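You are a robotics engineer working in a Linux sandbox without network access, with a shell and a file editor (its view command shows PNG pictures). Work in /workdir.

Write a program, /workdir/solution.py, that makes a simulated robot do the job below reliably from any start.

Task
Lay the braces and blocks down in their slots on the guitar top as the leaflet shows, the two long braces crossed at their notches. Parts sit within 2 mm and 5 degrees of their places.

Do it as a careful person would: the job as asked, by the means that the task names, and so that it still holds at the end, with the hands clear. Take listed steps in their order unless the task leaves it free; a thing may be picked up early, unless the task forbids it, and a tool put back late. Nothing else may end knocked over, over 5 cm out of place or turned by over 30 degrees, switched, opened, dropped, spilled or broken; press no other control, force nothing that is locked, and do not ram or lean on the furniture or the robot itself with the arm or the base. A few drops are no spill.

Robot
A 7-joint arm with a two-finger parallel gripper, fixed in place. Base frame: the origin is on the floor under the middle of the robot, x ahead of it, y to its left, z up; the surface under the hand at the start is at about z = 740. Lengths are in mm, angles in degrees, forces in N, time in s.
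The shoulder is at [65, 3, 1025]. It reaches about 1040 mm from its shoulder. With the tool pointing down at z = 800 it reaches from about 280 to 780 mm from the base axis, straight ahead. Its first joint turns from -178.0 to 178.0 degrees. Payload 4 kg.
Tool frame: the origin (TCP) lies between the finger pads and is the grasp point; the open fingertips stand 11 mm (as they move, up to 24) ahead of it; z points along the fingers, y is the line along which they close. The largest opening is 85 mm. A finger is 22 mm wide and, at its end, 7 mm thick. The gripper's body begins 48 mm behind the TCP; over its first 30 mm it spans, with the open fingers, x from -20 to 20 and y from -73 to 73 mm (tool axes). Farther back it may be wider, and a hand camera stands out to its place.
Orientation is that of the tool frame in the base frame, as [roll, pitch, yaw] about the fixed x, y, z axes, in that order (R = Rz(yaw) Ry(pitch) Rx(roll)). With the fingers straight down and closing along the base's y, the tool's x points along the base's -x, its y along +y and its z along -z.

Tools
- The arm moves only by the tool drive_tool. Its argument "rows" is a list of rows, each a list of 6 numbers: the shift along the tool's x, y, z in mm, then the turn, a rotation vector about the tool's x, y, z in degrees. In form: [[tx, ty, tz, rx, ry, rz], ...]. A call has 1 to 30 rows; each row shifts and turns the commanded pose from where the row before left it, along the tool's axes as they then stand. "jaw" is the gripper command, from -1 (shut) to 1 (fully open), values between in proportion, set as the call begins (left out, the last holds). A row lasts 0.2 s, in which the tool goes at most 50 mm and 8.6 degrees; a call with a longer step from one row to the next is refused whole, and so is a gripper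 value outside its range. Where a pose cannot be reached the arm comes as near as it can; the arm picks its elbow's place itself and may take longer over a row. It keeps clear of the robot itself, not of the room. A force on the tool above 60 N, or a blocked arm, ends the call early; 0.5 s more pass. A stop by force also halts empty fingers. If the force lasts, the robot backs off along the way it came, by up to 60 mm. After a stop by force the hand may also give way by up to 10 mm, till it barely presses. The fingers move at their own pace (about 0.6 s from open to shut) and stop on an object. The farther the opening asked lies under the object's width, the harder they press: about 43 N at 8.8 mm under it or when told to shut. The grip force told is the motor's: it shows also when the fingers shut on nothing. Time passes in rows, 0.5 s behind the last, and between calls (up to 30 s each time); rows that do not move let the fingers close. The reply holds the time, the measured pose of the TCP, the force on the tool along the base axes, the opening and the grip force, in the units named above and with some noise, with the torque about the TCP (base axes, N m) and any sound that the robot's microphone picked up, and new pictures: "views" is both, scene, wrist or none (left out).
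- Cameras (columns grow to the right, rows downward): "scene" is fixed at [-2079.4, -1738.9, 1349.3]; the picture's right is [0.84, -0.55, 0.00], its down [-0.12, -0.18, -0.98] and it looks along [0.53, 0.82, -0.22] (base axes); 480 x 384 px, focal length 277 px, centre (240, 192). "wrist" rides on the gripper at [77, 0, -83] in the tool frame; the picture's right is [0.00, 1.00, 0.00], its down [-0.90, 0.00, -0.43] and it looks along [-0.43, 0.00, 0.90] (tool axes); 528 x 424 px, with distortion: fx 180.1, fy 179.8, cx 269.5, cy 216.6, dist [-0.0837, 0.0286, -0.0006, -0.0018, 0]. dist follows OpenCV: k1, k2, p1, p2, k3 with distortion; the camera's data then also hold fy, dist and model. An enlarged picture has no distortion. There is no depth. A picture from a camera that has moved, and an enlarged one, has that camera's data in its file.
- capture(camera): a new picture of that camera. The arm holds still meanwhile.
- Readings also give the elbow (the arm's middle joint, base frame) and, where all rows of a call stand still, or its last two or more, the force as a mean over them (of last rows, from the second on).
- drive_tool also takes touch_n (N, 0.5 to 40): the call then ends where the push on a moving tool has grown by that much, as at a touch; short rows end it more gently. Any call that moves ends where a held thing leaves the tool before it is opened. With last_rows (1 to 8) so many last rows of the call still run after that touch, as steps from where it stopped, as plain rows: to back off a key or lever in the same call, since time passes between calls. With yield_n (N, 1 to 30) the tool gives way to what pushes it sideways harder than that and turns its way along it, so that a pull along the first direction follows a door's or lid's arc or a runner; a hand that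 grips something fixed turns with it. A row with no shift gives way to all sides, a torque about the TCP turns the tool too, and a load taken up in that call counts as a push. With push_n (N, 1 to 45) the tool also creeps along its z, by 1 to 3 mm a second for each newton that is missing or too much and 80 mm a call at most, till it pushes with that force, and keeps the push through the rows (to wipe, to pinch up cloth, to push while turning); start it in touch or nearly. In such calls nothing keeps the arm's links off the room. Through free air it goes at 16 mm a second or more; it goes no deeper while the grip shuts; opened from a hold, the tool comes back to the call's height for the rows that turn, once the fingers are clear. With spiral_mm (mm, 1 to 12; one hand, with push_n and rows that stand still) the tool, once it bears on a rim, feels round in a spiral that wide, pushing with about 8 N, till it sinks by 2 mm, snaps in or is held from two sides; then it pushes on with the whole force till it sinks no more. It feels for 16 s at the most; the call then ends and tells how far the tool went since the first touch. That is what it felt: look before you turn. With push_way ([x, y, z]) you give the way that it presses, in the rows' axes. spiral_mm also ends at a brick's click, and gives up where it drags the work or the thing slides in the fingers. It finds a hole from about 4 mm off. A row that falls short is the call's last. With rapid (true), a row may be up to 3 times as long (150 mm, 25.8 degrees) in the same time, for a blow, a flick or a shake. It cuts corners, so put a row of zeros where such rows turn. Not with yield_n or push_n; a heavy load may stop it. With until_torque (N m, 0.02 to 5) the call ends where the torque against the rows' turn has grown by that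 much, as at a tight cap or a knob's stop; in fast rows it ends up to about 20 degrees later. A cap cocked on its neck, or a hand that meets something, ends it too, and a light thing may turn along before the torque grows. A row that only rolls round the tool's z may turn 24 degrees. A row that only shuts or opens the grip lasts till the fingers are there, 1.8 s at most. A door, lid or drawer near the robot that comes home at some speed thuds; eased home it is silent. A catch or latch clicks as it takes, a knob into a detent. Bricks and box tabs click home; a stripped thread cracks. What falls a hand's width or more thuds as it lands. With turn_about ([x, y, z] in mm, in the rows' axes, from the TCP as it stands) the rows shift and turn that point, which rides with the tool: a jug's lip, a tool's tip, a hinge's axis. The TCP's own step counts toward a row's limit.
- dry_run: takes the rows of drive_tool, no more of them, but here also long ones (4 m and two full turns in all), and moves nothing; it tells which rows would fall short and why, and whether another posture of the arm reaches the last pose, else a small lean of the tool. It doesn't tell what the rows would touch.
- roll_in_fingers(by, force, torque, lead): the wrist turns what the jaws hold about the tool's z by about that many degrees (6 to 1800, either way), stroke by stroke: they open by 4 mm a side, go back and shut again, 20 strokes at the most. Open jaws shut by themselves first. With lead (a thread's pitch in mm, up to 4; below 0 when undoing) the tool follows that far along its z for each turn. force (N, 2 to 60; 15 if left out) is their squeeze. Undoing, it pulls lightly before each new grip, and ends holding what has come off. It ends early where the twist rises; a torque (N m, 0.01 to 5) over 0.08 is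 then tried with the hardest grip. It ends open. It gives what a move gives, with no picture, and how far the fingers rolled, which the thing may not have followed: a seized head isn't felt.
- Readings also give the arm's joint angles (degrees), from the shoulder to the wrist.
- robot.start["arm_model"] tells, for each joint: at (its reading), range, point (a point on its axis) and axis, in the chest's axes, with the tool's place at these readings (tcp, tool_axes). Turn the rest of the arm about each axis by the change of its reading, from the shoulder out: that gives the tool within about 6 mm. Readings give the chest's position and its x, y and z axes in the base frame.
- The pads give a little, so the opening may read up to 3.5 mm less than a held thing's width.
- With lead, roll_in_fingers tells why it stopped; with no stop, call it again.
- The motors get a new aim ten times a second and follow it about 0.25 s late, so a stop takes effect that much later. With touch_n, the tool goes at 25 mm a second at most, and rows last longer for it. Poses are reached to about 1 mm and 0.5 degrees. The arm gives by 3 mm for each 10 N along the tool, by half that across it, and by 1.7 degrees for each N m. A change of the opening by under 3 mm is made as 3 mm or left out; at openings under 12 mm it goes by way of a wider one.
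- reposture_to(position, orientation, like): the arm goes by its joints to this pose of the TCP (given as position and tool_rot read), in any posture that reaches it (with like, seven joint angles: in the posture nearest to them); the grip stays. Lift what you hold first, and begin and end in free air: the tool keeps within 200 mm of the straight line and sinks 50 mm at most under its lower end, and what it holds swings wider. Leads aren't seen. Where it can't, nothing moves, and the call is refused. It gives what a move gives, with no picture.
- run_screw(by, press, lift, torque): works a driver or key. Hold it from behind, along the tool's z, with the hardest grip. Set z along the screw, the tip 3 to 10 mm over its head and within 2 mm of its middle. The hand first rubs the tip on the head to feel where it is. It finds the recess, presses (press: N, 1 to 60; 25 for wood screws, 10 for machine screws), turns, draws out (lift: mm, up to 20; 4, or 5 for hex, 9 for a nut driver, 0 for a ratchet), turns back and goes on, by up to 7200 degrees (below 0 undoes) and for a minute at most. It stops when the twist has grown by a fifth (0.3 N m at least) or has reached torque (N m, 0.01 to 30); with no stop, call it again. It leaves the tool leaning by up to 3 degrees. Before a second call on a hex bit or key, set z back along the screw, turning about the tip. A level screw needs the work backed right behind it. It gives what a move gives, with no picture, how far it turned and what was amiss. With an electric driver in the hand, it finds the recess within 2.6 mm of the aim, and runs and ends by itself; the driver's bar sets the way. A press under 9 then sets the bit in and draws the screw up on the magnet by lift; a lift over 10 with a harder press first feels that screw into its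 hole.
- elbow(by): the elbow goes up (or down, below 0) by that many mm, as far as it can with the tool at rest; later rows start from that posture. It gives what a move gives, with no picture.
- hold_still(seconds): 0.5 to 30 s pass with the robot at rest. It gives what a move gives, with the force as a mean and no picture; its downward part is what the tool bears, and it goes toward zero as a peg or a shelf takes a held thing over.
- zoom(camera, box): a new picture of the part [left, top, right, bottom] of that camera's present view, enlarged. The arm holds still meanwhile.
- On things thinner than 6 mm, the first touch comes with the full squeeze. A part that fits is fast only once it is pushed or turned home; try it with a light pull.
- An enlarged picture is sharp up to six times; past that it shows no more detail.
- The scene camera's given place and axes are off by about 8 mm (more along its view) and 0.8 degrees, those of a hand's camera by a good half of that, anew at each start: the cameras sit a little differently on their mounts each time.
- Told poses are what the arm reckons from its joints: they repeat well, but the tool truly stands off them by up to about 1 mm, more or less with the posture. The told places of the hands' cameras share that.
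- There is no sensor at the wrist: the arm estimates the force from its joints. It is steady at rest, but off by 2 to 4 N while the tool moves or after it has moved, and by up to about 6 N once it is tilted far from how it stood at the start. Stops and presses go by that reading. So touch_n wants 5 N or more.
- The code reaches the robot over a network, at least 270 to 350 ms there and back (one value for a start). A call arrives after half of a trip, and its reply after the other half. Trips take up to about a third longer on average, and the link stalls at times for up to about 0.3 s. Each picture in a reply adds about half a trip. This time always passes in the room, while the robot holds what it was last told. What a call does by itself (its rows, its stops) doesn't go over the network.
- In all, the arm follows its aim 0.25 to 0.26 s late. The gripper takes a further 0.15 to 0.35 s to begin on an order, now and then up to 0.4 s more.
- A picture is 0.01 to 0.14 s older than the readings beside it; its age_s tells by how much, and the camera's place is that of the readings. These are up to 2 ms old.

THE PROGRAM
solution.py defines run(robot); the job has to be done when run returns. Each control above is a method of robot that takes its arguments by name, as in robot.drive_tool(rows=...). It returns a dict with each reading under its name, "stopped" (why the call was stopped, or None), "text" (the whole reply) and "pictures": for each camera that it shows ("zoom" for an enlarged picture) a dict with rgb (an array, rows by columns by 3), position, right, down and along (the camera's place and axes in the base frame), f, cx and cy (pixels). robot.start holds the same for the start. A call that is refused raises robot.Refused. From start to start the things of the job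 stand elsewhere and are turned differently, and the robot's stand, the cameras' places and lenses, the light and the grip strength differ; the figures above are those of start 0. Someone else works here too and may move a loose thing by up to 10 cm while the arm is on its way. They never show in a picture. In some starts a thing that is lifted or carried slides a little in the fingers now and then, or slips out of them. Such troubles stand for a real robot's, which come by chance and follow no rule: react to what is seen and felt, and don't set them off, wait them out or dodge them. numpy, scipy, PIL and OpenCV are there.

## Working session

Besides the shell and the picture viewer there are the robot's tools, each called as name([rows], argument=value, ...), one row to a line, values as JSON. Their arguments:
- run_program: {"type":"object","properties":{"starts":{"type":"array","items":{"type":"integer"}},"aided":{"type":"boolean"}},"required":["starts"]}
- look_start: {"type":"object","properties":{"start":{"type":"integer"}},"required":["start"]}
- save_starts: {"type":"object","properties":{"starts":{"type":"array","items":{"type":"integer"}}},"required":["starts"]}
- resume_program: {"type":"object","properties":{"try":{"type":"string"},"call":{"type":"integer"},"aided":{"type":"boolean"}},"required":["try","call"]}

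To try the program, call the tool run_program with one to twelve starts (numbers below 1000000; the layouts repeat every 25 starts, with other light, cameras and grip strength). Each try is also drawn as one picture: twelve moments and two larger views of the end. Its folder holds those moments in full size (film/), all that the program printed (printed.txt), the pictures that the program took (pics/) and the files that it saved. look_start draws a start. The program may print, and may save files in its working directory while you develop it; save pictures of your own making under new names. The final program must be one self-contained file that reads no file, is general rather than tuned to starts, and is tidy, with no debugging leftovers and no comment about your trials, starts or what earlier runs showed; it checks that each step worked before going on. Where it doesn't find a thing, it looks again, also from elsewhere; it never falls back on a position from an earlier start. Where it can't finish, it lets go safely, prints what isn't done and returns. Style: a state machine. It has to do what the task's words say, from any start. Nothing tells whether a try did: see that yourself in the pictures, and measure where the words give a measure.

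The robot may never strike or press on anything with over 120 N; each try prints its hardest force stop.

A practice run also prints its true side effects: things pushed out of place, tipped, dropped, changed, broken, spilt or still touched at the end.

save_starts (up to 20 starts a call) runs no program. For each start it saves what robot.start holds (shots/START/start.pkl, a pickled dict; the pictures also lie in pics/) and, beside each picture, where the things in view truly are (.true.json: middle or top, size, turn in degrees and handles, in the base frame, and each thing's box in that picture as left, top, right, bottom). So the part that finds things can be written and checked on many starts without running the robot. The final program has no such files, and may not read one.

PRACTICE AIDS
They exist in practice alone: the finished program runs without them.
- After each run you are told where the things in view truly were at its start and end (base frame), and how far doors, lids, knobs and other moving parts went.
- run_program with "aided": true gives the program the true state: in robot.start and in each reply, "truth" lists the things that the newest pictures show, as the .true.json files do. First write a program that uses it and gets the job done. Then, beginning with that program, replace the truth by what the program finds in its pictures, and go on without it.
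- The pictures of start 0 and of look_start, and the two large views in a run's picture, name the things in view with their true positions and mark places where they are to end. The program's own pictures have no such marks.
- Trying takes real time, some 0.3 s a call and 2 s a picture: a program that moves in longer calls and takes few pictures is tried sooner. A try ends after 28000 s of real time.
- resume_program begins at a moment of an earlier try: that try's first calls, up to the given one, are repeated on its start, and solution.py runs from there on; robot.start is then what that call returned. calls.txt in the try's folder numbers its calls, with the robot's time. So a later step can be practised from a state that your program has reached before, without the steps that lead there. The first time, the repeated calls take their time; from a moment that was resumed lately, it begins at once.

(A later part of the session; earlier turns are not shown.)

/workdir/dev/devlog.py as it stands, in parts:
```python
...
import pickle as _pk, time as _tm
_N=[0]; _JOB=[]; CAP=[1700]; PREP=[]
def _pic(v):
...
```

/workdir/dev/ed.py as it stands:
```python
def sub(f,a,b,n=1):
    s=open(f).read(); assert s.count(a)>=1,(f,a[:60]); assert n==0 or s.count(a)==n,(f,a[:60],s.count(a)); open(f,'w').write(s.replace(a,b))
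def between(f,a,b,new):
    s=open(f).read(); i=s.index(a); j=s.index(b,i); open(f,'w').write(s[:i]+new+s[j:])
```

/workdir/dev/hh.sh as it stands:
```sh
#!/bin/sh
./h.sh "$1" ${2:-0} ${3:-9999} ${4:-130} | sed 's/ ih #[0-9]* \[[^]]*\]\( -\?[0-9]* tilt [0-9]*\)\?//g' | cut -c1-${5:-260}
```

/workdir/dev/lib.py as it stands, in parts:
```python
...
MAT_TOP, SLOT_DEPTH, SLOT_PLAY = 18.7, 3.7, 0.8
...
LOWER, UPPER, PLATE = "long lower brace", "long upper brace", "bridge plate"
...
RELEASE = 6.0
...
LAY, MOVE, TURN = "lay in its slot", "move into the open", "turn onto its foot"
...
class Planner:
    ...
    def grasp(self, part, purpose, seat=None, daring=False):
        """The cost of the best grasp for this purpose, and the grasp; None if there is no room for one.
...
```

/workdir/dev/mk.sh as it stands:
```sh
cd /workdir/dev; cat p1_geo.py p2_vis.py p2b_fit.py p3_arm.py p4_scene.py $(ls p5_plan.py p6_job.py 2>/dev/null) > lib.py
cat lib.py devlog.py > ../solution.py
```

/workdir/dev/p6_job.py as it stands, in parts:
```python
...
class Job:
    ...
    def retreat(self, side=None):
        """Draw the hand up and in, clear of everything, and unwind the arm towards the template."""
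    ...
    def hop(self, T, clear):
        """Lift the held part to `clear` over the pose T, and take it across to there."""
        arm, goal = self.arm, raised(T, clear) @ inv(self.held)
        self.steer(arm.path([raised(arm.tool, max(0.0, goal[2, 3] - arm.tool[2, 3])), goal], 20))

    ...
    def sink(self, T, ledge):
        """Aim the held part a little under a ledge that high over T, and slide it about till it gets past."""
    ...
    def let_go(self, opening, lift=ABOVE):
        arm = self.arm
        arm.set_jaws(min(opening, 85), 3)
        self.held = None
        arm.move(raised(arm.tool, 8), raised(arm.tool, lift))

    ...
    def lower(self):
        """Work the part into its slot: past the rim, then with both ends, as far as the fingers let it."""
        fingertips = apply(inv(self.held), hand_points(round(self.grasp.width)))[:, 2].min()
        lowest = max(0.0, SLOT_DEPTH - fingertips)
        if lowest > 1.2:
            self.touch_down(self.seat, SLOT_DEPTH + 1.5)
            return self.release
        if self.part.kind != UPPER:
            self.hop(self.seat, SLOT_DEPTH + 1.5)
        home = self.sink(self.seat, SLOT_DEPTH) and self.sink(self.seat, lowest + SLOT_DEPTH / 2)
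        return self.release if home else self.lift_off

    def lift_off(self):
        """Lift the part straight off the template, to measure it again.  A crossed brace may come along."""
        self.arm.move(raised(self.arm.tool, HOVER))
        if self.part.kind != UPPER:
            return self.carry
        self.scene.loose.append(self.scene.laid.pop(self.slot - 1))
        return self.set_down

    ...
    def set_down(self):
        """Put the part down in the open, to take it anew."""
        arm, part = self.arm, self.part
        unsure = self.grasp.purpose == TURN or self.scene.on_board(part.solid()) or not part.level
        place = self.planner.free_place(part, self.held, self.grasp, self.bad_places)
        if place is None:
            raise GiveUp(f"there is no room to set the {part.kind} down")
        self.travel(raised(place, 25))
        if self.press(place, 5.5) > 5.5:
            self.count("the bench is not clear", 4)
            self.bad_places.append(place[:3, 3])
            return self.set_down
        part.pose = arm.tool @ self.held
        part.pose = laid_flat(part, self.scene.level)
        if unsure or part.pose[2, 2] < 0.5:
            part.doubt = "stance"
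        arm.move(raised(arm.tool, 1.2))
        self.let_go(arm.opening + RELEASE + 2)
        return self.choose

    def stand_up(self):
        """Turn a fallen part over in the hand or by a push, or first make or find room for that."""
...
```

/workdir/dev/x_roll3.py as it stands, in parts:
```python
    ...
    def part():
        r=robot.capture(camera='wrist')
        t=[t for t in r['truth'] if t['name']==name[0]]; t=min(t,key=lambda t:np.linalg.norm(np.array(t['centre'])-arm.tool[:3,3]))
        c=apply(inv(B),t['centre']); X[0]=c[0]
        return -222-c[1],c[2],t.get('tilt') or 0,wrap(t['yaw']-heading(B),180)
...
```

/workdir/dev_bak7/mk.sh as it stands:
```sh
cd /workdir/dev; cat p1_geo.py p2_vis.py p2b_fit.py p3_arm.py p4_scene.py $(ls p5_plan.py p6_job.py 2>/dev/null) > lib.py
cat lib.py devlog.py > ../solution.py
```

```bash
cd /workdir/dev; for s in 1 17 12; do echo == $s; ./hh.sh 053_start$s | grep -v "|rim [-0-9.]* |lower\( s[02]:[-0-9.]*\)* |home [-0-9.]* ok[-0-9.]*$"; done
```

```text
== 1
 |find_template |calibrate
42 level 739.6504544245028 [-2.99 -3.42 11.08 -0.73 0.24 0.34] |survey
64 found 16 [] #1
163 SLOT 2 bridge plate cost 3.0 [34, 22, 0, 0] lay [180. -0. 0] look 0.97 #10 grip 22.0 |lower 3.4 |home 0.2 ok-0.3
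245 SLOT 4 short brace cost 0.6 [19, 7, 0, 0] lay [-0. 0. 0] look 0.99 #18 grip 0.0
268 examined [short brace, [0, 0, 1], [-14, -65, -0]] #19
313 SLOT 5 short brace cost 0.3 [19, 7, 0, 0] lay [180. 0. 0] look 0.99 #24 grip 6.8
332 TROUBLE stopped in row 16: the held thing left the tool |survey
362 found 10 [] #26 |search round #28 strays [short, 5519, 0.99, short, 55
402 clear short brace [-46. 11. 22. 37. 105. 105] [58. 46. 0. 0] look 1.0 #29 grip 46.0 |set_down 0.1
436 examined [short brace, [0, 1, -0], [0, -1, -0]] #30 |review ok-0.5 ok-0.6 ok-0.3 ok-0.3 ok0.5
551 SLOT 7 short brace cost 0.8 [19, 7, 6, 0] lay [-0. 6. 0] look 0.99 #40 grip 6.8 |rim -0.6 |lower s0:1.6 s0:0.3 |home 0.1 ok-1.1 |stand_up look 0.97 #44 grip 46.0 |set_down -0.5
629 examined [short brace, [0, -1, -0], [-11, 6, -2]] #45 |stand_up look 0.98 #46 grip 46.0 |set_down -0.8
659 examined [short brace, [0, 0, 1], [-1, -2, -0]] #47
659 SLOT 8 short brace cost 0.4 [19, 7, 0, 0] lay [0. 0. -0]
659 TROUBLE no free way
761 SLOT 10 tone bar cost 0.2 [20, 8, 0, 0] lay [-0. 0. 0] look 1.0 #56 grip 8.0 |rim 1.8 0.5 |lower s0:2.4 s0:1.6 s2:0.3 |home -0.2 ok-0.6 |make_room look 1.0 #60 grip 8.8 |set_down 0.4 |make_room |push look 1.0 #61 -0.0
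862 examined [tone bar, [0, 0, 1], [0, -3, -0]] #62
862 SLOT 11 tone bar cost 0.1 [20, 8, 0, 0] lay [0. 0. -0] look 1.0 #63 grip 8.0 |rim -3.8 |lift_off |rim 3.5 3.2 |lift_off |rim -0.2 |lower s0:1.8 s0:0.1 |home -0.1 ok-0.0 |read_notch
924 notch [0.19 0.11 0.14 0.66] #69 |read_notch
930 notch [0.11 0.81 0.07 0.08] #70
976 SLOT 13 long upper brace cost 1.7 [21, 9, 0, 0] lay [0. -0. 0] look 1.0 #75 grip 8.8 |cross s0:13.9 s0:6.0 |lower s0:1.1 s0:-0.2 |home -0.0 ok-0.6
1073 SLOT 15 neck block cost 1.6 [40, 28, 12, 0] lay [180. 12. 0] look 0.99 #83 grip 28.1 |rim 3.5 1.9 |lift_off |rim -0.0 |lower s0:3.7 s2:1.4 s0:0.8 |home 0.0 ok-1.2 |review ok-0.3 ok0.0 ok-0.0 ok-0.0 ok0.8 ok-0.0 ok-0.2 ok-0.0 ok-0.1 ok-0.4 ok0.3 ok0.3 ok-0
== 17
 |find_template |calibrate
40 level 739.3026099367056 [0.67 -2.97 -6.38 -0.16 0.07 -0.04] |survey
64 found 16 [] #1
162 SLOT 2 bridge plate cost 3.1 [34, 22, 0, 0] lay [-180. -0. 0] look 0.93 #10 grip 22.1
178 TROUBLE stopped in row 13: the held thing left the tool |survey
210 found 13 [] #12 |search round #14 strays [bridg, 10952, 0.9, bridg, 10
250 clear bridge plate [-26. 29. 20. -0. 7. -177] [34. 22. 0. 0] look 1.0 #15 |feel_ground grip 22.1 |set_down 0.6
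283 examined [bridge plate, [0, 0, 1], [0, -1, -0]] #16 |review ok1.4 ok-0.9
305 SLOT 2 bridge plate cost 3.0 [34, 22, 0, 0] lay [180. -0. 0] look 0.97 #18 |feel_ground grip 22.1 |lower 3.3 |home 0.1 ok-0.2
704 SLOT 11 tone bar cost 2.7 [20, 8, 12, 0] lay [0. 12. -0] look 1.0 #54 grip 8.2 |rim -0.1 |lower s0:1.3 s0:0.2 |home -0.1 ok1.2 |read_notch
754 notch [0.05 0.98 0.11 0.1 ] #58
754 SLOT 12 long lower brace cost 1.3 [21, 9, 0, 0] lay [-180. -0. 0] look 1.0 #59 grip 8.8 |rim -0.3 |lower s0:2.2 s0:0.4 |home 0.3 ok1.4 |read_notch
799 notch [0.01 0.01 0.66 0.21] #63
799 SLOT 13 long upper brace cost 1.9 [21, 9, 0, 0] lay [0. -0. 0] look 1.0 #64 grip 8.8 |cross s0:13.8 s0:8.0 s2:5.1 |lower s0:3.7 s2:3.4 s4:3.3 s5:3.2 s6:3.4 |lift_off |set_down -0.6
896 examined [long lower brace, [0, 0, 1], [0, 0, 0]] #67
896 clear long lower brace [9. -8. 15. 0. 0. 132] [21. 9. 0. 0] |home -3.3 round #68 strays [long , 8117, 0.98, long , 81
922 clear long lower brace [12. -7. 19. -27. -62. 120] [30. 18. 0. 0] look 1.0 #69 grip 17.7 |set_down 2.6
959 examined [long lower brace, [0, -1, 0], [-1, -3, 0]] #70 |review ok0.9 ok-0.4 ok-0.7 ok-0.4 check [0.95 -0.9 0.3 ] 0.97 wrong 4 59 slot 4 end 3.5 5 ok0.3 ok0.6 ok0.3 ok0.6 ok1.0 ok1.5 ok-0.3 ok-0.5 |read_notch
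996 notch [0.05 0.05 0.07 0.72] #73 |stand_up |push look 1.0 #74 0.3 round #75 strays [long , 17225, 0.98, long , 1
1033 clear long lower brace [116. -212. 14. 1. -3. 180] [21. 9. 0. 0] look 1.0 #76 grip 8.8 |set_down 0.9
1067 examined [long lower brace, [0, 0, 1], [-1, 0, -0]] #77 |review ok1.1 ok-0.6 ok-0.9 ok-1.2 ok1.9 ok0.1 ok0.7 ok1.5 ok0.5 ok1.0 ok1.5 ok0.6 |read_notch
1098 notch [0.82 0.04 0.11 0.08] #79
1140 SLOT 13 long upper brace cost 0.2 [21, 9, 0, 0] lay [-0. 0. 0] look 1.0 #84 grip 8.8 |cross s0:13.5 s0:5.7 |lower s0:0.5 s0:0.0 |home 0.3 ok1.0
1229 SLOT 15 neck block cost 0.3 [40, 28, 0, 0] lay [-0. 0. 0] look 0.99 #92 grip 27.9 |rim 0.1 |lower s0:1.4 s0:0.2 |home 0.1 ok-1.1 |review ok1.8 ok-0.1 ok-0.1 ok-0.1 check [-0.67 -0.86 0.14] 1.0 wrong 0 58 slot 4 end 6.2 5 ok0.1 ok1.0 ok1.4 ok1.0 ok1.3 ok1.
== 12
 |find_template |calibrate
40 level 738.3251405700074 [-1.78 -3.14 -4.13 0.12 0.07 0.08] |survey
63 found 16 [] #1 |make_room look 1.0 #2 grip 16.0 |set_down
93 TROUBLE stopped in row 12: the held thing left the tool |survey
130 found 16 [flat s 0.00] #3
139 examined [flat strip, [0, -1, 0], [1, 1, -0]] #4 |stand_up |push look 0.98 #5 0.4
168 examined [flat strip, [0, 0, 1], [11, -9, -4]] #6
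252 SLOT 2 bridge plate cost 2.9 [34, 22, 0, 0] lay [-0. -0. 0] look 0.98 #15 grip 22.0
269 TROUBLE stopped in row 14: the held thing left the tool |survey
299 found 13 [] #17 |search round #19 strays [bridg, 14458, 0.94, bridg, 1
338 clear bridge plate [-19. -5. 19. -0. 0. 2] [34. 22. 0. 0] look 1.0 #20 |feel_ground grip 22.0 |set_down -0.0
371 examined [bridge plate, [0, 0, 1], [0, 0, -0]] #21 |review ok0.4 ok-0.8
394 SLOT 2 bridge plate cost 2.8 [34, 22, 0, 0] lay [180. -0. -0] look 0.98 #23 |feel_ground grip 22.0 |lower 3.5 |home 0.8 ok0.5
801 SLOT 11 tone bar cost 0.9 [20, 8, 0, 0] lay [180. 0. 0] look 1.0 #59 grip 8.0 |rim -0.1 |lower s0:1.3 s0:0.6 |home 0.7 ok-0.0 |read_notch
848 notch [0.13 0.88 0.12 0.12] #63
848 SLOT 12 long lower brace cost 1.4 [21, 9, 0, 0] lay [180. 0. 0] look 1.0 #64 grip 8.7 |rim -0.2 |lower s0:1.9 s0:0.3 |home 0.4 ok1.3 |read_notch
894 notch [0.11 0.07 0.03 0.74] #68
894 SLOT 13 long upper brace cost 2.0 [21, 9, 0, 0] lay [-0. -0. -0] look 1.0 #69 grip 8.7 |cross s0:14.0 s0:5.9 |lower s0:3.4 s2:3.4 s4:2.1 s0:0.7 |home 0.6 ok0.1
1001 SLOT 15 neck block cost 0.3 [40, 28, 0, 0] lay [0. 0. -0] look 0.99 #77 grip 28.1 |rim -0.3 |lower s0:1.5 s0:-0.0 |home 0.5 ok-1.3 |review ok0.5 ok-0.5 ok-0.0 ok-0.3 check [1.14 0.61 0.16] 1.0 wrong 2 60 slot 4 end 4.1 5 ok-0.3 ok-0.1 ok-0.6 ok-0.0 ok-0.0
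```

```bash
cd /workdir/dev; awk '$1>645 && $1<675' ../runs/053_start1/log.txt | cut -c1-200; awk '$1>799 && $1<925' ../runs/053_start17/log.txt | grep -v "state choose\| at " | cut -c1-220
```

```text
 649.5    at [-11, 93, -68, 95, 18, 4, 79] 
 654.1    touch [ 0.83  0.52  0.77 -0.08  0.1  -0.05] [-1.6, 2.0, 3.0] 
 659.0 state choose 
 659.0 state examine 
 659.0 examined [('short brace', array([-0.,  0.,  1.]), array([-1., -2., -0.]))]  #47
 659.0 state choose 
 659.0 state select 
 659.0 SLOT 8 short brace cost 0.4 [19, 7, 0, 0] lay  [ 0.  0. -0.] 
 659.0 state approach 
 659.0 TROUBLE no free way 
 659.0 state recover 
 659.0    opening 54.0 [493. 493. 830.] 
 670.4 state choose 
 670.4 state select 
 670.4 SLOT 8 short brace cost 1.6 [19, 7, 0, 0] lay  [-180.   -0.    0.] 
 670.4 state approach 
 806.2    look [ 0.07 -0.42  0.07] 1.0  #64
 813.2    down [-0.15 -0.18  0.14  0.2  -0.1  -0.22] None 
 813.2 state grip 
 815.0    grip 8.8 35.2 [0.2, 0.4, 2.1] 
 815.0    inhand [-0.07  0.35 -0.06] 0.53 8.8  #65 truth [-0.6  0.4 -0.5] 0 tilt 0
 815.0 state carry 
 824.4    inhand [-0.26 -0.21 -0.  ] 0.97 8.8  #66 truth [ 0.2  0.9 -0.7] 0 tilt 0
 824.4    reg [-0.05  0.08 -0.   -0.   -0.    0.02] 102 1.0 
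 824.4 state cross 
 829.1    sink 16 0 [  0.14  -0.11 -13.83   0.2    0.2    0.06] [1.0, -1.0, -0.2] 
 831.3    sink 8.0 0 [ 0.58  0.46 -8.03  0.1   0.    0.16] [-0.4, -0.8, 5.3] 
 836.0    sink 8.0 2 [ 0.88  0.18 -5.13  0.1   0.1   0.06] [0.1, 0.5, 0.8] 
 836.0 state lower 
 839.0    sink 3.7 0 [ 1.27 -0.1  -3.73  0.    0.2   0.26] [0.6, -0.1, 5.4] 
 844.2    sink 3.7 2 [ 1.12  0.17 -3.43  0.1   0.3   0.16] [1.2, -1.3, 6.0] 
 852.7    sink 3.7 4 [ 1.39  0.47 -3.33  0.1   0.    0.06] [1.4, 0.6, 5.4] 
 862.6    sink 3.7 5 [ 1.38  0.61 -3.23 -0.2  -0.1  -0.04] [4.0, -1.8, 5.1] 
 877.7    sink 3.7 6 [ 0.31  0.63 -3.43  0.1  -0.2   0.36] [1.2, -1.6, 5.2] 
 877.7 state lift_off 
 878.7 state set_down 
 886.1    touch [ 0.6  -0.16  0.63 -0.2  -0.2  -0.03] [-0.6, -1.0, 0.1] 
 890.8 state examine 
 896.0 examined [('long lower brace', array([0., 0., 1.]), array([-0.,  0.,  0.]))]  #67
 896.0 state clear_template 
 896.0    clear long lower brace [  9.  -8.  15.   0.   0. 132.] [21.  9.  0.  0.] 
 902.0 state press_home 
 907.9    touch [-0.28 -1.01  3.29 -0.2   0.2   0.  ] [0.6, 0.2, 0.4] 
 909.7 state examine 
 912.8    reg [-0.04  0.39 -0.    0.    0.    0.  ] 310 0.77 
 915.7    reg [ 1.19  1.61  0.   -0.   -0.    0.05] 325 0.75 
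 918.6    reg [ 0.21  0.49 -0.   -0.    0.   -0.  ] 241 0.61 
 921.5    reg [ 1.5   1.31 -0.   -0.    0.    0.03] 293 0.74 
 921.5    round [462.  24. 762.]  #68
 921.5    strays [('long ', 8117, 0.98), ('long ', 8189, 0.98), ('long ', 8140, 0.98), ('long ', 7587, 0.9), ('long ', 6895, 0.92), ('long ', 6081, 0.75)] 
 921.5 state clear_template 
 921.5    clear long lower brace [ 12.  -7.  19. -27. -62. 120.] [30. 18.  0.  0.] 
 921.5 state approach 
```

```bash
cd /workdir/dev; cat > e9.py <<'E'
from ed import *
f='p6_job.py'
sub(f,'''        if self.part.kind != UPPER:
            self.hop(self.seat, SLOT_DEPTH + 1.5)
        home = self.sink(self.seat, SLOT_DEPTH) and self.sink(self.seat, lowest + SLOT_DEPTH / 2)
        return self.release if home else self.lift_off
''','''        for _ in range(3 if self.part.kind == UPPER else 1):
            self.hop(self.seat, SLOT_DEPTH + 1.5)
            if self.sink(self.seat, SLOT_DEPTH) and self.sink(self.seat, lowest + SLOT_DEPTH / 2):
                return self.release
        return self.lift_off
''')
sub(f,"        self.scene.loose.append(self.scene.laid.pop(self.slot - 1))\n","        self.unchecked.append(self.slot - 1)\n")
sub(f,'''        self.let_go(arm.opening + RELEASE + 2)
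''','''        self.let_go(arm.opening + RELEASE + 2)
        if self.grasp.purpose == TURN:
            self.retreat()
''')
E
python3 e9.py; sed -i 's/CAP=\[1700\]/CAP=[2000]/' devlog.py; sh mk.sh; python3 -c "import lib"
```

```text
(no output)
```

run_program(starts=[25,27,28,29,30,31,32,33,34,35,38,39], aided=true)

```text
start 25: the program ran to its end; ended at 238 s after 120 calls; force stops 0; side effects: none; picture: runs/054_start25/film.png
truly, at the start (base frame, mm): long lower brace middle [588.0, -111.0, 748.0], turned -47.0 degrees; long upper brace middle [209.0, -448.0, 748.0], turned -47.0 degrees; thick brace middle [651.0, -109.0, 749.0], turned -36.0 degrees; tone bar middle [163.0, -678.0, 747.0], turned -42.0 degrees; tone bar middle [347.0, -633.0, 747.0], turned -59.0 degrees; short brace middle [62.0, -474.0, 745.0], turned -64.0 degrees; short brace middle [196.0, -618.0, 745.0], turned -58.0 degrees; short brace middle [318.0, -696.0, 745.0], turned -68.0 degrees; short brace middle [731.0, -115.0, 745.0], turned -30.0 degrees; flat strip middle [799.0, -31.0, 744.0], turned -34.0 degrees; neck block middle [375.0, -753.0, 760.0], turned 104.0 degrees; tail block middle [115.0, -590.0, 760.0], turned -140.0 degrees; bridge plate middle [566.0, 32.0, 752.0], turned -46.0 degrees; square cleat middle [86.0, -423.0, 743.0], turned -10.0 degrees
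truly, at the end (base frame, mm): long lower brace middle [588.0, -111.0, 748.0], turned -47.0 degrees; long upper brace middle [209.0, -448.0, 748.0], turned -47.0 degrees; thick brace middle [651.0, -109.0, 749.0], turned -36.0 degrees; tone bar middle [163.0, -678.0, 747.0], turned -42.0 degrees; tone bar middle [347.0, -633.0, 747.0], turned -59.0 degrees; short brace middle [62.0, -474.0, 745.0], turned -64.0 degrees; short brace middle [679.0, -3.0, 745.0], turned -22.0 degrees; short brace middle [196.0, -618.0, 745.0], turned -58.0 degrees; short brace middle [684.0, -62.0, 745.0], turned -41.0 degrees; short brace middle [318.0, -696.0, 745.0], turned -68.0 degrees; short brace middle [731.0, -115.0, 745.0], turned -30.0 degrees; flat strip middle [529.0, -183.0, 759.0], turned -45.0 degrees; neck block middle [375.0, -753.0, 760.0], turned 104.0 degrees; tail block middle [115.0, -590.0, 760.0], turned -140.0 degrees; bridge plate middle [374.0, -337.0, 759.0], turned -45.0 degrees; square cleat middle [255.0, -369.0, 758.0], turned 0.0 degrees
Not finished: the bridge plate cannot be reached. Not laid: bridge plate, short brace, short brace, short brace, short brace, short brace, short brace, thick brace, tone bar, tone bar, long lower brace, long upper brace, tail block, neck block

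start 27: the program ran to its end; ended at 947 s after 535 calls; force stops 0; side effects: none; picture: runs/054_start27/film.png
truly, at the start (base frame, mm): long lower brace middle [446.0, 199.0, 748.0], turned 3.0 degrees; long upper brace middle [461.0, -326.0, 748.0], turned -2.0 degrees; thick brace middle [514.0, 239.0, 749.0], turned -1.0 degrees; tone bar middle [357.0, -372.0, 747.0], turned -11.0 degrees; tone bar middle [569.0, -372.0, 747.0], turned 5.0 degrees; short brace middle [428.0, -434.0, 745.0], turned 10.0 degrees; short brace middle [481.0, 325.0, 745.0], turned 29.0 degrees; short brace middle [468.0, -374.0, 745.0], turned 37.0 degrees; short brace middle [391.0, 273.0, 745.0], turned -2.0 degrees; short brace middle [643.0, -409.0, 745.0], turned -22.0 degrees; short brace middle [655.0, 270.0, 745.0], turned -8.0 degrees; flat strip middle [773.0, 155.0, 744.0], turned 58.0 degrees; neck block middle [713.0, -503.0, 760.0], turned 72.0 degrees; tail block middle [480.0, -541.0, 760.0], turned -69.0 degrees; bridge plate middle [303.0, 282.0, 752.0], turned -5.0 degrees; square cleat middle [325.0, -438.0, 743.0], turned 131.0 degrees
truly, at the end (base frame, mm): long lower brace middle [463.0, -76.0, 763.0], turned -48.0 degrees; long upper brace middle [443.0, -76.0, 763.0], turned -132.0 degrees; thick brace middle [453.0, 70.0, 764.0], turned 0.0 degrees; tone bar middle [470.0, -177.0, 762.0], turned -24.0 degrees; tone bar middle [448.0, -211.0, 762.0], turned -24.0 degrees; short brace middle [349.0, -127.0, 760.0], turned -42.0 degrees; short brace middle [401.0, 35.0, 760.0], turned 90.0 degrees; short brace middle [556.0, -127.0, 760.0], turned 42.0 degrees; short brace middle [524.0, -89.0, 760.0], turned 42.0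 degrees; short brace middle [505.0, 35.0, 760.0], turned 90.0 degrees; short brace middle [381.0, -89.0, 760.0], turned -42.0 degrees; flat strip middle [453.0, 94.0, 759.0], turned 0.0 degrees; neck block middle [453.0, 122.0, 775.0], turned -180.0 degrees; tail block middle [453.0, -257.0, 775.0], turned 0.0 degrees; bridge plate middle [453.0, -130.0, 757.0], turned 0.0 degrees; square cleat middle [391.0, -232.0, 758.0], turned 135.0 degrees
All braces and blocks lie in their slots.

start 28: the program ran to its end; ended at 829 s after 468 calls; force stops 0; side effects: none; picture: runs/054_start28/film.png
truly, at the start (base frame, mm): long lower brace middle [161.0, 498.0, 748.0], turned 43.0 degrees; long upper brace middle [576.0, 153.0, 748.0], turned 48.0 degrees; thick brace middle [174.0, 584.0, 749.0], turned 39.0 degrees; tone bar middle [575.0, -36.0, 747.0], turned 14.0 degrees; tone bar middle [739.0, 10.0, 747.0], turned -90.0 degrees; short brace middle [532.0, 11.0, 745.0], turned 59.0 degrees; short brace middle [633.0, 113.0, 745.0], turned 60.0 degrees; short brace middle [677.0, 175.0, 745.0], turned 32.0 degrees; neck block middle [818.0, 256.0, 760.0], turned 171.0 degrees; tail block middle [676.0, 96.0, 760.0], turned 48.0 degrees; square cleat middle [262.0, 174.0, 743.0], turned 46.0 degrees
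truly, at the end (base frame, mm): long lower brace middle [380.0, 344.0, 763.0], turned -3.0 degrees; long upper brace middle [366.0, 331.0, 763.0], turned -87.0 degrees; thick brace middle [271.0, 441.0, 764.0], turned 45.0 degrees; tone bar middle [459.0, 279.0, 762.0], turned 21.0 degrees; tone bar middle [466.0, 239.0, 762.0], turned -159.0 degrees; short brace middle [332.0, 452.0, 760.0], turned 135.0 degrees; short brace middle [483.0, 375.0, 760.0], turned 87.0 degrees; short brace middle [433.0, 379.0, 760.0], turned 87.0 degrees; short brace middle [259.0, 379.0, 760.0], turned 135.0 degrees; flat strip middle [254.0, 458.0, 759.0], turned -135.0 degrees; neck block middle [233.0, 478.0, 775.0], turned -135.0 degrees; tail block middle [502.0, 210.0, 775.0], turned 45.0 degrees; bridge plate middle [412.0, 299.0, 757.0], turned 46.0 degrees; square cleat middle [439.0, 184.0, 758.0], turned 0.0 degrees; bracing leaflet middle [531.0, 657.0, 873.0], turned -36.0 degrees; plate rest middle [40.0, 481.0, 745.0], turned 44.0 degrees
All braces and blocks lie in their slots.

start 29: the program ran to its end; ended at 927 s after 505 calls; force stops 0; side effects: none; picture: runs/054_start29/film.png
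truly, at the start (base frame, mm): long lower brace middle [531.0, 380.0, 748.0], turned 177.0 degrees; long upper brace middle [525.0, -133.0, 748.0], turned -9.0 degrees; thick brace middle [637.0, 434.0, 749.0], turned -1.0 degrees; tone bar middle [515.0, -346.0, 747.0], turned -118.0 degrees; tone bar middle [810.0, -102.0, 747.0], turned 91.0 degrees; short brace middle [534.0, -248.0, 745.0], turned 7.0 degrees; short brace middle [503.0, 507.0, 745.0], turned 6.0 degrees; short brace middle [555.0, -187.0, 745.0], turned -4.0 degrees; short brace middle [592.0, 526.0, 745.0], turned 25.0 degrees; short brace middle [666.0, -204.0, 745.0], turned -12.0 degrees; short brace middle [618.0, 466.0, 745.0], turned 5.0 degrees; flat strip middle [637.0, 578.0, 744.0], turned 179.0 degrees; neck block middle [710.0, -362.0, 760.0], turned -75.0 degrees; tail block middle [696.0, -245.0, 760.0], turned 166.0 degrees; square cleat middle [420.0, -217.0, 743.0], turned -51.0 degrees
truly, at the end (base frame, mm): long lower brace middle [562.0, 124.0, 763.0], turned -48.0 degrees; long upper brace middle [543.0, 124.0, 763.0], turned -132.0 degrees; thick brace middle [553.0, 270.0, 764.0], turned 0.0 degrees; tone bar middle [572.0, 23.0, 762.0], turned -24.0 degrees; tone bar middle [548.0, -11.0, 762.0], turned 156.0 degrees; short brace middle [482.0, 111.0, 760.0], turned -42.0 degrees; short brace middle [625.0, 111.0, 760.0], turned 42.0 degrees; short brace middle [605.0, 235.0, 760.0], turned 90.0 degrees; short brace middle [501.0, 234.0, 760.0], turned 90.0 degrees; short brace middle [656.0, 73.0, 760.0], turned 42.0 degrees; short brace middle [449.0, 73.0, 760.0], turned -42.0 degrees; flat strip middle [553.0, 294.0, 759.0], turned 180.0 degrees; neck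 block middle [553.0, 322.0, 775.0], turned 0.0 degrees; tail block middle [554.0, -58.0, 775.0], turned -180.0 degrees; bridge plate middle [553.0, 70.0, 757.0], turned 0.0 degrees; square cleat middle [492.0, -31.0, 758.0], turned -45.0 degrees
All braces and blocks lie in their slots.

start 30: the program ran to its end; ended at 1172 s after 602 calls; force stops 0; side effects: none; picture: runs/054_start30/film.png
truly, at the start (base frame, mm): long lower brace middle [296.0, 556.0, 748.0], turned -144.0 degrees; long upper brace middle [615.0, 86.0, 748.0], turned 39.0 degrees; thick brace middle [231.0, 563.0, 749.0], turned 46.0 degrees; tone bar middle [681.0, -71.0, 747.0], turned 155.0 degrees; tone bar middle [857.0, 253.0, 747.0], turned 92.0 degrees; short brace middle [476.0, 23.0, 745.0], turned 60.0 degrees; short brace middle [96.0, 553.0, 745.0], turned 17.0 degrees; short brace middle [671.0, 219.0, 745.0], turned 35.0 degrees; short brace middle [170.0, 559.0, 745.0], turned 57.0 degrees; short brace middle [725.0, 110.0, 745.0], turned 28.0 degrees; short brace middle [228.0, 685.0, 745.0], turned 14.0 degrees; flat strip middle [150.0, 669.0, 744.0], turned -131.0 degrees; neck block middle [856.0, 26.0, 760.0], turned -19.0 degrees; tail block middle [781.0, 16.0, 760.0], turned 133.0 degrees; bracing leaflet middle [637.0, 500.0, 873.0], turned -41.0 degrees
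truly, at the end (base frame, mm): long lower brace middle [417.0, 309.0, 763.0], turned -3.0 degrees; long upper brace middle [402.0, 294.0, 763.0], turned -87.0 degrees; thick brace middle [307.0, 405.0, 764.0], turned 45.0 degrees; tone bar middle [493.0, 242.0, 762.0], turned -159.0 degrees; tone bar middle [502.0, 204.0, 762.0], turned 21.0 degrees; short brace middle [469.0, 343.0, 760.0], turned 87.0 degrees; short brace middle [518.0, 339.0, 760.0], turned 87.0 degrees; short brace middle [295.0, 344.0, 760.0], turned 135.0 degrees; short brace middle [368.0, 417.0, 760.0], turned 134.0 degrees; flat strip middle [290.0, 422.0, 759.0], turned -135.0 degrees; neck block middle [269.0, 442.0, 775.0], turned 46.0 degrees; tail block middle [537.0, 174.0, 775.0], turned -135.0 degrees; bridge plate middle [448.0, 264.0, 757.0], turned 45.0 degrees; square cleat middle [474.0, 148.0, 758.0], turned 0.0 degrees; bracing leaflet middle [637.0, 500.0, 873.0], turned -41.0 degrees; plate rest middle [58.0, 448.0, 745.0], turned 56.0 degrees
All braces and blocks lie in their slots.

start 31: the program ran to its end; ended at 852 s after 492 calls; force stops 0; side effects: none; picture: runs/054_start31/film.png
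truly, at the start (base frame, mm): long lower brace middle [138.0, 628.0, 748.0], turned 47.0 degrees; long upper brace middle [463.0, 227.0, 748.0], turned 47.0 degrees; thick brace middle [119.0, 683.0, 749.0], turned 50.0 degrees; tone bar middle [422.0, 127.0, 747.0], turned 50.0 degrees; tone bar middle [644.0, 341.0, 747.0], turned 122.0 degrees; short brace middle [575.0, 136.0, 745.0], turned 50.0 degrees; short brace middle [524.0, 236.0, 745.0], turned 55.0 degrees; short brace middle [639.0, 263.0, 745.0], turned 10.0 degrees; neck block middle [700.0, 137.0, 760.0], turned -165.0 degrees; tail block middle [585.0, 51.0, 760.0], turned 87.0 degrees; square cleat middle [513.0, 36.0, 743.0], turned -142.0 degrees
truly, at the end (base frame, mm): long lower brace middle [310.0, 415.0, 763.0], turned -3.0 degrees; long upper brace middle [296.0, 401.0, 763.0], turned -87.0 degrees; thick brace middle [200.0, 511.0, 764.0], turned 45.0 degrees; tone bar middle [387.0, 349.0, 762.0], turned 21.0 degrees; tone bar middle [396.0, 310.0, 762.0], turned -159.0 degrees; short brace middle [262.0, 523.0, 760.0], turned 135.0 degrees; short brace middle [363.0, 449.0, 760.0], turned 87.0 degrees; short brace middle [189.0, 450.0, 760.0], turned 135.0 degrees; short brace middle [412.0, 445.0, 760.0], turned 87.0 degrees; flat strip middle [183.0, 529.0, 759.0], turned 45.0 degrees; neck block middle [163.0, 548.0, 775.0], turned -135.0 degrees; tail block middle [431.0, 280.0, 775.0], turned 46.0 degrees; bridge plate middle [341.0, 370.0, 757.0], turned 45.0 degrees; square cleat middle [369.0, 254.0, 758.0], turned 180.0 degrees; bracing leaflet middle [494.0, 632.0, 873.0], turned -44.0 degrees; plate rest middle [-28.0, 569.0, 745.0], turned 46.0 degrees
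All braces and blocks lie in their slots.

start 32: the program ran to its end; ended at 802 s after 424 calls; force stops 1, the hardest at 60 N; side effects: none; picture: runs/054_start32/film.png
truly, at the start (base frame, mm): long lower brace middle [152.0, 503.0, 748.0], turned 49.0 degrees; long upper brace middle [578.0, 125.0, 748.0], turned 39.0 degrees; thick brace middle [187.0, 602.0, 749.0], turned 45.0 degrees; tone bar middle [416.0, 32.0, 747.0], turned 137.0 degrees; short brace middle [43.0, 557.0, 745.0], turned 80.0 degrees; short brace middle [551.0, 174.0, 745.0], turned 42.0 degrees; short brace middle [136.0, 616.0, 745.0], turned 38.0 degrees; short brace middle [706.0, 271.0, 745.0], turned 32.0 degrees; short brace middle [83.0, 639.0, 745.0], turned 25.0 degrees; flat strip middle [303.0, 735.0, 744.0], turned 153.0 degrees; neck block middle [840.0, 168.0, 760.0], turned -159.0 degrees; tail block middle [735.0, 148.0, 760.0], turned -147.0 degrees; bridge plate middle [37.0, 472.0, 752.0], turned 37.0 degrees; plate rest middle [37.0, 472.0, 745.0], turned 37.0 degrees
truly, at the end (base frame, mm): long lower brace middle [152.0, 503.0, 748.0], turned 49.0 degrees; long upper brace middle [578.0, 125.0, 748.0], turned 39.0 degrees; thick brace middle [582.0, -45.0, 746.0], turned -15.0 degrees; tone bar middle [416.0, 32.0, 747.0], turned 137.0 degrees; tone bar middle [624.0, 46.0, 747.0], turned 45.0 degrees; short brace middle [333.0, 452.0, 760.0], turned 135.0 degrees; short brace middle [336.0, 229.0, 760.0], turned 3.0 degrees; short brace middle [483.0, 374.0, 760.0], turned 87.0 degrees; short brace middle [332.0, 278.0, 760.0], turned 3.0 degrees; short brace middle [259.0, 379.0, 760.0], turned 135.0 degrees; short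 brace middle [433.0, 379.0, 760.0], turned 87.0 degrees; flat strip middle [254.0, 458.0, 759.0], turned 45.0 degrees; neck block middle [840.0, 168.0, 760.0], turned -159.0 degrees; tail block middle [735.0, 148.0, 760.0], turned -147.0 degrees; bridge plate middle [412.0, 299.0, 757.0], turned 45.0 degrees; square cleat middle [439.0, 184.0, 758.0], turned -90.0 degrees
Not finished: the bench is not clear. Not laid: thick brace, tone bar, tone bar, long lower brace, long upper brace, tail block, neck block

start 33: the program ran to its end; ended at 1363 s after 712 calls; force stops 0; side effects: none; picture: runs/054_start33/film.png
truly, at the start (base frame, mm): long lower brace middle [152.0, 644.0, 748.0], turned 49.0 degrees; long upper brace middle [514.0, 265.0, 748.0], turned 39.0 degrees; tone bar middle [309.0, 195.0, 747.0], turned 130.0 degrees; tone bar middle [583.0, 266.0, 747.0], turned 52.0 degrees; short brace middle [614.0, 195.0, 745.0], turned 41.0 degrees; short brace middle [589.0, 214.0, 745.0], turned 58.0 degrees; short brace middle [682.0, 277.0, 745.0], turned 50.0 degrees; neck block middle [677.0, 350.0, 760.0], turned -46.0 degrees; tail block middle [564.0, 65.0, 760.0], turned -8.0 degrees; square cleat middle [655.0, 231.0, 743.0], turned 126.0 degrees
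truly, at the end (base frame, mm): long lower brace middle [346.0, 450.0, 763.0], turned -3.0 degrees; long upper brace middle [332.0, 436.0, 763.0], turned -87.0 degrees; thick brace middle [235.0, 547.0, 764.0], turned 45.0 degrees; tone bar middle [431.0, 345.0, 762.0], turned -159.0 degrees; tone bar middle [423.0, 385.0, 762.0], turned 21.0 degrees; short brace middle [447.0, 480.0, 760.0], turned 87.0 degrees; short brace middle [223.0, 484.0, 760.0], turned 135.0 degrees; short brace middle [302.0, 334.0, 760.0], turned 3.0 degrees; short brace middle [297.0, 384.0, 760.0], turned 3.0 degrees; short brace middle [297.0, 558.0, 760.0], turned 135.0 degrees; short brace middle [398.0, 484.0, 760.0], turned 87.0 degrees; flat strip middle [219.0, 564.0, 759.0], turned 45.0 degrees; neck block middle [198.0, 583.0, 775.0], turned 45.0 degrees; tail block middle [467.0, 315.0, 775.0], turned 45.0 degrees; bridge plate middle [376.0, 405.0, 757.0], turned 45.0 degrees; square cleat middle [405.0, 290.0, 758.0], turned 90.0 degrees
All braces and blocks lie in their slots.

start 34: the program ran to its end; ended at 237 s after 120 calls; force stops 0; side effects: none; picture: runs/054_start34/film.png
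truly, at the start (base frame, mm): long lower brace middle [203.0, 697.0, 748.0], turned 51.0 degrees; long upper brace middle [520.0, 249.0, 748.0], turned 43.0 degrees; thick brace middle [133.0, 697.0, 749.0], turned 50.0 degrees; tone bar middle [603.0, 292.0, 747.0], turned 45.0 degrees; short brace middle [28.0, 678.0, 745.0], turned 53.0 degrees; short brace middle [624.0, 198.0, 745.0], turned 43.0 degrees; short brace middle [64.0, 732.0, 745.0], turned 17.0 degrees; short brace middle [594.0, 226.0, 745.0], turned 17.0 degrees; short brace middle [227.0, 818.0, 745.0], turned 66.0 degrees; flat strip middle [-36.0, 785.0, 744.0], turned -72.0 degrees; neck block middle [703.0, 273.0, 760.0], turned 43.0 degrees; bridge plate middle [29.0, 591.0, 752.0], turned 43.0 degrees; plate rest middle [29.0, 591.0, 745.0], turned 43.0 degrees
truly, at the end (base frame, mm): long lower brace middle [203.0, 697.0, 748.0], turned 51.0 degrees; long upper brace middle [520.0, 249.0, 748.0], turned 43.0 degrees; thick brace middle [133.0, 697.0, 749.0], turned 50.0 degrees; tone bar middle [803.0, 207.0, 747.0], turned -98.0 degrees; tone bar middle [603.0, 292.0, 747.0], turned 45.0 degrees; short brace middle [560.0, 176.0, 745.0], turned 72.0 degrees; short brace middle [28.0, 678.0, 745.0], turned 53.0 degrees; short brace middle [624.0, 198.0, 745.0], turned 43.0 degrees; short brace middle [64.0, 732.0, 745.0], turned 17.0 degrees; short brace middle [594.0, 226.0, 745.0], turned 17.0 degrees; short brace middle [227.0, 818.0, 745.0], turned 66.0 degrees; flat strip middle [218.0, 564.0, 759.0], turned -135.0 degrees; neck block middle [703.0, 273.0, 760.0], turned 43.0 degrees; tail block middle [665.0, 169.0, 760.0], turned 98.0 degrees; bridge plate middle [373.0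, 411.0, 759.0], turned 45.0 degrees; square cleat middle [405.0, 290.0, 758.0], turned 180.0 degrees
Not finished: the bridge plate cannot be reached. Not laid: bridge plate, short brace, short brace, short brace, short brace, short brace, short brace, thick brace, tone bar, tone bar, long lower brace, long upper brace, tail block, neck block

start 35: the program ran to its end; ended at 1701 s after 907 calls; force stops 0; side effects: none; picture: runs/054_start35/film.png
truly, at the start (base frame, mm): long upper brace middle [423.0, -124.0, 748.0], turned -7.0 degrees; tone bar middle [500.0, -323.0, 747.0], turned 137.0 degrees; tone bar middle [322.0, -239.0, 747.0], turned -133.0 degrees; short brace middle [420.0, -191.0, 745.0], turned -32.0 degrees; short brace middle [508.0, -247.0, 745.0], turned -10.0 degrees; short brace middle [646.0, -199.0, 745.0], turned -21.0 degrees; neck block middle [673.0, -344.0, 760.0], turned 133.0 degrees; tail block middle [507.0, -183.0, 760.0], turned -6.0 degrees; square cleat middle [730.0, -220.0, 743.0], turned -67.0 degrees
truly, at the end (base frame, mm): long lower brace middle [463.0, 124.0, 763.0], turned -48.0 degrees; long upper brace middle [443.0, 123.0, 763.0], turned -132.0 degrees; thick brace middle [453.0, 270.0, 764.0], turned 0.0 degrees; tone bar middle [470.0, 23.0, 762.0], turned 156.0 degrees; tone bar middle [449.0, -11.0, 762.0], turned -24.0 degrees; short brace middle [556.0, 73.0, 760.0], turned 42.0 degrees; short brace middle [524.0, 111.0, 760.0], turned 42.0 degrees; short brace middle [401.0, 236.0, 760.0], turned 91.0 degrees; short brace middle [505.0, 234.0, 760.0], turned 90.0 degrees; flat strip middle [453.0, 294.0, 759.0], turned 180.0 degrees; neck block middle [453.0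, 322.0, 775.0], turned -180.0 degrees; tail block middle [452.0, -57.0, 775.0], turned 0.0 degrees; bridge plate middle [453.0, 70.0, 757.0], turned 0.0 degrees; square cleat middle [390.0, -31.0, 758.0], turned 45.0 degrees; bracing leaflet middle [781.0, 215.0, 873.0], turned -99.0 degrees; plate rest middle [323.0, 460.0, 745.0], turned 17.0 degrees
All braces and blocks lie in their slots.

start 38: the program ran to its end; ended at 887 s after 495 calls; force stops 0; side effects: none; picture: runs/054_start38/film.png
truly, at the start (base frame, mm): long lower brace middle [203.0, 544.0, 748.0], turned 44.0 degrees; long upper brace middle [625.0, 236.0, 748.0], turned 49.0 degrees; thick brace middle [239.0, 653.0, 749.0], turned 37.0 degrees; tone bar middle [538.0, 66.0, 747.0], turned 49.0 degrees; tone bar middle [816.0, 353.0, 747.0], turned -93.0 degrees; short brace middle [654.0, 89.0, 745.0], turned 55.0 degrees; short brace middle [607.0, 149.0, 745.0], turned 49.0 degrees; short brace middle [708.0, 249.0, 745.0], turned 15.0 degrees; short brace middle [356.0, 754.0, 745.0], turned 66.0 degrees; neck block middle [735.0, 14.0, 760.0], turned 36.0 degrees; tail block middle [762.0, 104.0, 760.0], turned 88.0 degrees; square cleat middle [490.0, 105.0, 743.0], turned -139.0 degrees
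truly, at the end (base frame, mm): long lower brace middle [416.0, 380.0, 763.0], turned -3.0 degrees; long upper brace middle [402.0, 366.0, 763.0], turned -87.0 degrees; thick brace middle [306.0, 476.0, 764.0], turned 45.0 degrees; tone bar middle [493.0, 314.0, 762.0], turned 21.0 degrees; tone bar middle [502.0, 274.0, 762.0], turned -159.0 degrees; short brace middle [468.0, 414.0, 760.0], turned 87.0 degrees; short brace middle [372.0, 264.0, 760.0], turned 3.0 degrees; short brace middle [368.0, 313.0, 760.0], turned 3.0 degrees; short brace middle [368.0, 487.0, 760.0], turned 135.0 degrees; short brace middle [294.0, 414.0, 760.0], turned 135.0 degrees; short brace middle [518.0, 410.0, 760.0], turned 87.0 degrees; flat strip middle [289.0, 493.0, 759.0], turned 45.0 degrees; neck block middle [269.0, 512.0, 775.0], turned 45.0 degrees; tail block middle [538.0, 245.0, 775.0], turned 45.0 degrees; bridge plate middle [448.0, 335.0, 757.0], turned 45.0 degrees; square cleat middle [475.0, 219.0, 758.0], turned 180.0 degrees
All braces and blocks lie in their slots.

start 39: the program ran to its end; ended at 1399 s after 741 calls; force stops 0; side effects: none; picture: runs/054_start39/film.png
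truly, at the start (base frame, mm): long lower brace middle [451.0, 360.0, 748.0], turned 0.0 degrees; long upper brace middle [470.0, -195.0, 748.0], turned -2.0 degrees; thick brace middle [502.0, 389.0, 749.0], turned 0.0 degrees; tone bar middle [355.0, -392.0, 747.0], turned 65.0 degrees; tone bar middle [607.0, -416.0, 747.0], turned 16.0 degrees; short brace middle [389.0, -242.0, 745.0], turned 32.0 degrees; short brace middle [489.0, -250.0, 745.0], turned 11.0 degrees; short brace middle [554.0, -241.0, 745.0], turned 1.0 degrees; neck block middle [566.0, -307.0, 760.0], turned 9.0 degrees; tail block middle [490.0, -306.0, 760.0], turned 3.0 degrees; square cleat middle [423.0, -309.0, 743.0], turned -82.0 degrees; bracing leaflet middle [768.0, -17.0, 873.0], turned -93.0 degrees
truly, at the end (base frame, mm): long lower brace middle [463.0, 73.0, 763.0], turned -48.0 degrees; long upper brace middle [443.0, 74.0, 763.0], turned -132.0 degrees; thick brace middle [454.0, 220.0, 764.0], turned 0.0 degrees; tone bar middle [448.0, -61.0, 762.0], turned 156.0 degrees; tone bar middle [471.0, -27.0, 762.0], turned -24.0 degrees; short brace middle [556.0, 23.0, 760.0], turned 42.0 degrees; short brace middle [524.0, 61.0, 760.0], turned 42.0 degrees; short brace middle [401.0, 184.0, 760.0], turned 90.0 degrees; short brace middle [505.0, 184.0, 760.0], turned 90.0 degrees; flat strip middle [453.0, 244.0, 759.0], turned 0.0 degrees; neck block middle [453.0, 272.0, 775.0], turned 0.0 degrees; tail block middle [453.0, -107.0, 775.0], turned 0.0 degrees; bridge plate middle [452.0, 20.0, 757.0], turned 0.0 degrees; square cleat middle [390.0, -81.0, 758.0], turned -135.0 degrees; bracing leaflet middle [768.0, -17.0, 873.0], turned -93.0 degrees; plate rest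 middle [313.0, 411.0, 745.0], turned 2.0 degrees
All braces and blocks lie in their slots.
```

```bash
cd /workdir/dev; cat > odd.sh <<'E'
#!/bin/sh
./hh.sh "$@" | grep -v "|rim [-0-9.]* |lower\( s[02]:[-0-9.]*\)* |home [-0-9.]* ok[-0-9.]*\( |read_notch\)\?$" | grep -v "^ |find_template |calibrate$" | sed 's/|review\( ok[-0-9.]*\)*/|review/'
E
chmod +x odd.sh; for s in 25 34 32; do echo == $s; ./odd.sh 054_start$s; done
```

```text
== 25
39 level 739.7727790502034 [-2.43 -1.71 -2.48 0.04 -0.15 -0.22] |survey
61 found 16 [] #1
158 SLOT 2 bridge plate cost 2.9 [34, 22, 0, 0] lay [180. -0. 0] look 0.99 #10 grip 21.8 |lower 3.3 |home 2.1 2.1 2.2 1.5 round #13 strays [bridg, 15219, 0.96, bridg, 1
227 clear bridge plate [-0. -55. 17. 1. -27. 178] None |make_room
== 34
39 level 738.9886246875556 [-3.53 -4.76 -6.84 0.2 0.39 -0.06] |survey
61 found 16 [] #1
158 SLOT 2 bridge plate cost 2.9 [34, 22, 0, 0] lay [180. -0. 0] look 1.0 #10 grip 22.0 |lower 3.0 |home 2.3 2.2 2.1 1.7 round #13 strays [bridg, 16616, 0.97, bridg, 1
226 clear bridge plate [0. -54. 17. 0. -24. 178] None |make_room
== 32
39 level 739.5046449433814 [5.01 3.98 0.89 -0.34 -0.13 0.22] |survey
63 found 16 [] #1 |make_room look 1.0 #2 grip 16.4 |set_down -2.0
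146 SLOT 1 square cleat cost 0.1 [29, 17, 0, 0] lay [-180. 0. -0] look 0.98 #7 grip 0.0
169 examined [] #8 |survey
195 found 15 [square 1.00] #9
206 examined [square cleat, [0, 0, 1], [0, 0, -0]] #10
252 SLOT 2 bridge plate cost 3.0 [34, 22, 0, 0] lay [180. -0. -0] look 0.98 #15 grip 22.1 |lower 2.8 |home 0.2 ok0.2
334 SLOT 4 short brace cost 0.5 [19, 7, 0, 0] lay [0. -0. 0] look 0.99 #23 grip 0.0
357 examined [short brace, [-0.01, 0.01, 1. ], [-3, 70, -1]] #24
592 SLOT 9 thick brace cost 2.0 [24, 12, 0, 0] lay [-0. 0. 0] look 1.0 #46 grip 12.0
608 TROUBLE stopped in row 12: the held thing left the tool |survey
638 found 6 [] #48 |search round #50 strays [thick, 9767, 0.99, thick, 97
680 clear thick brace [3. 130. 21. -26. 0. 0] [30. 18. 0. 0] look 1.0 #51 |feel_ground grip 0.0 round #52 strays [thick, 8979, 0.99, thick, 89
711 clear thick brace [4. 131. 21. -25. 0. 0] [30. 18. 0. 0] look 1.0 #53 |feel_ground grip 17.2 |set_down 6.5 6.0 |set_down 6.0 6.0 |set_down 5.8 5.9 |set_down 6.0 6.0 |set_down 5.8 5.7 6.2 6.1
```

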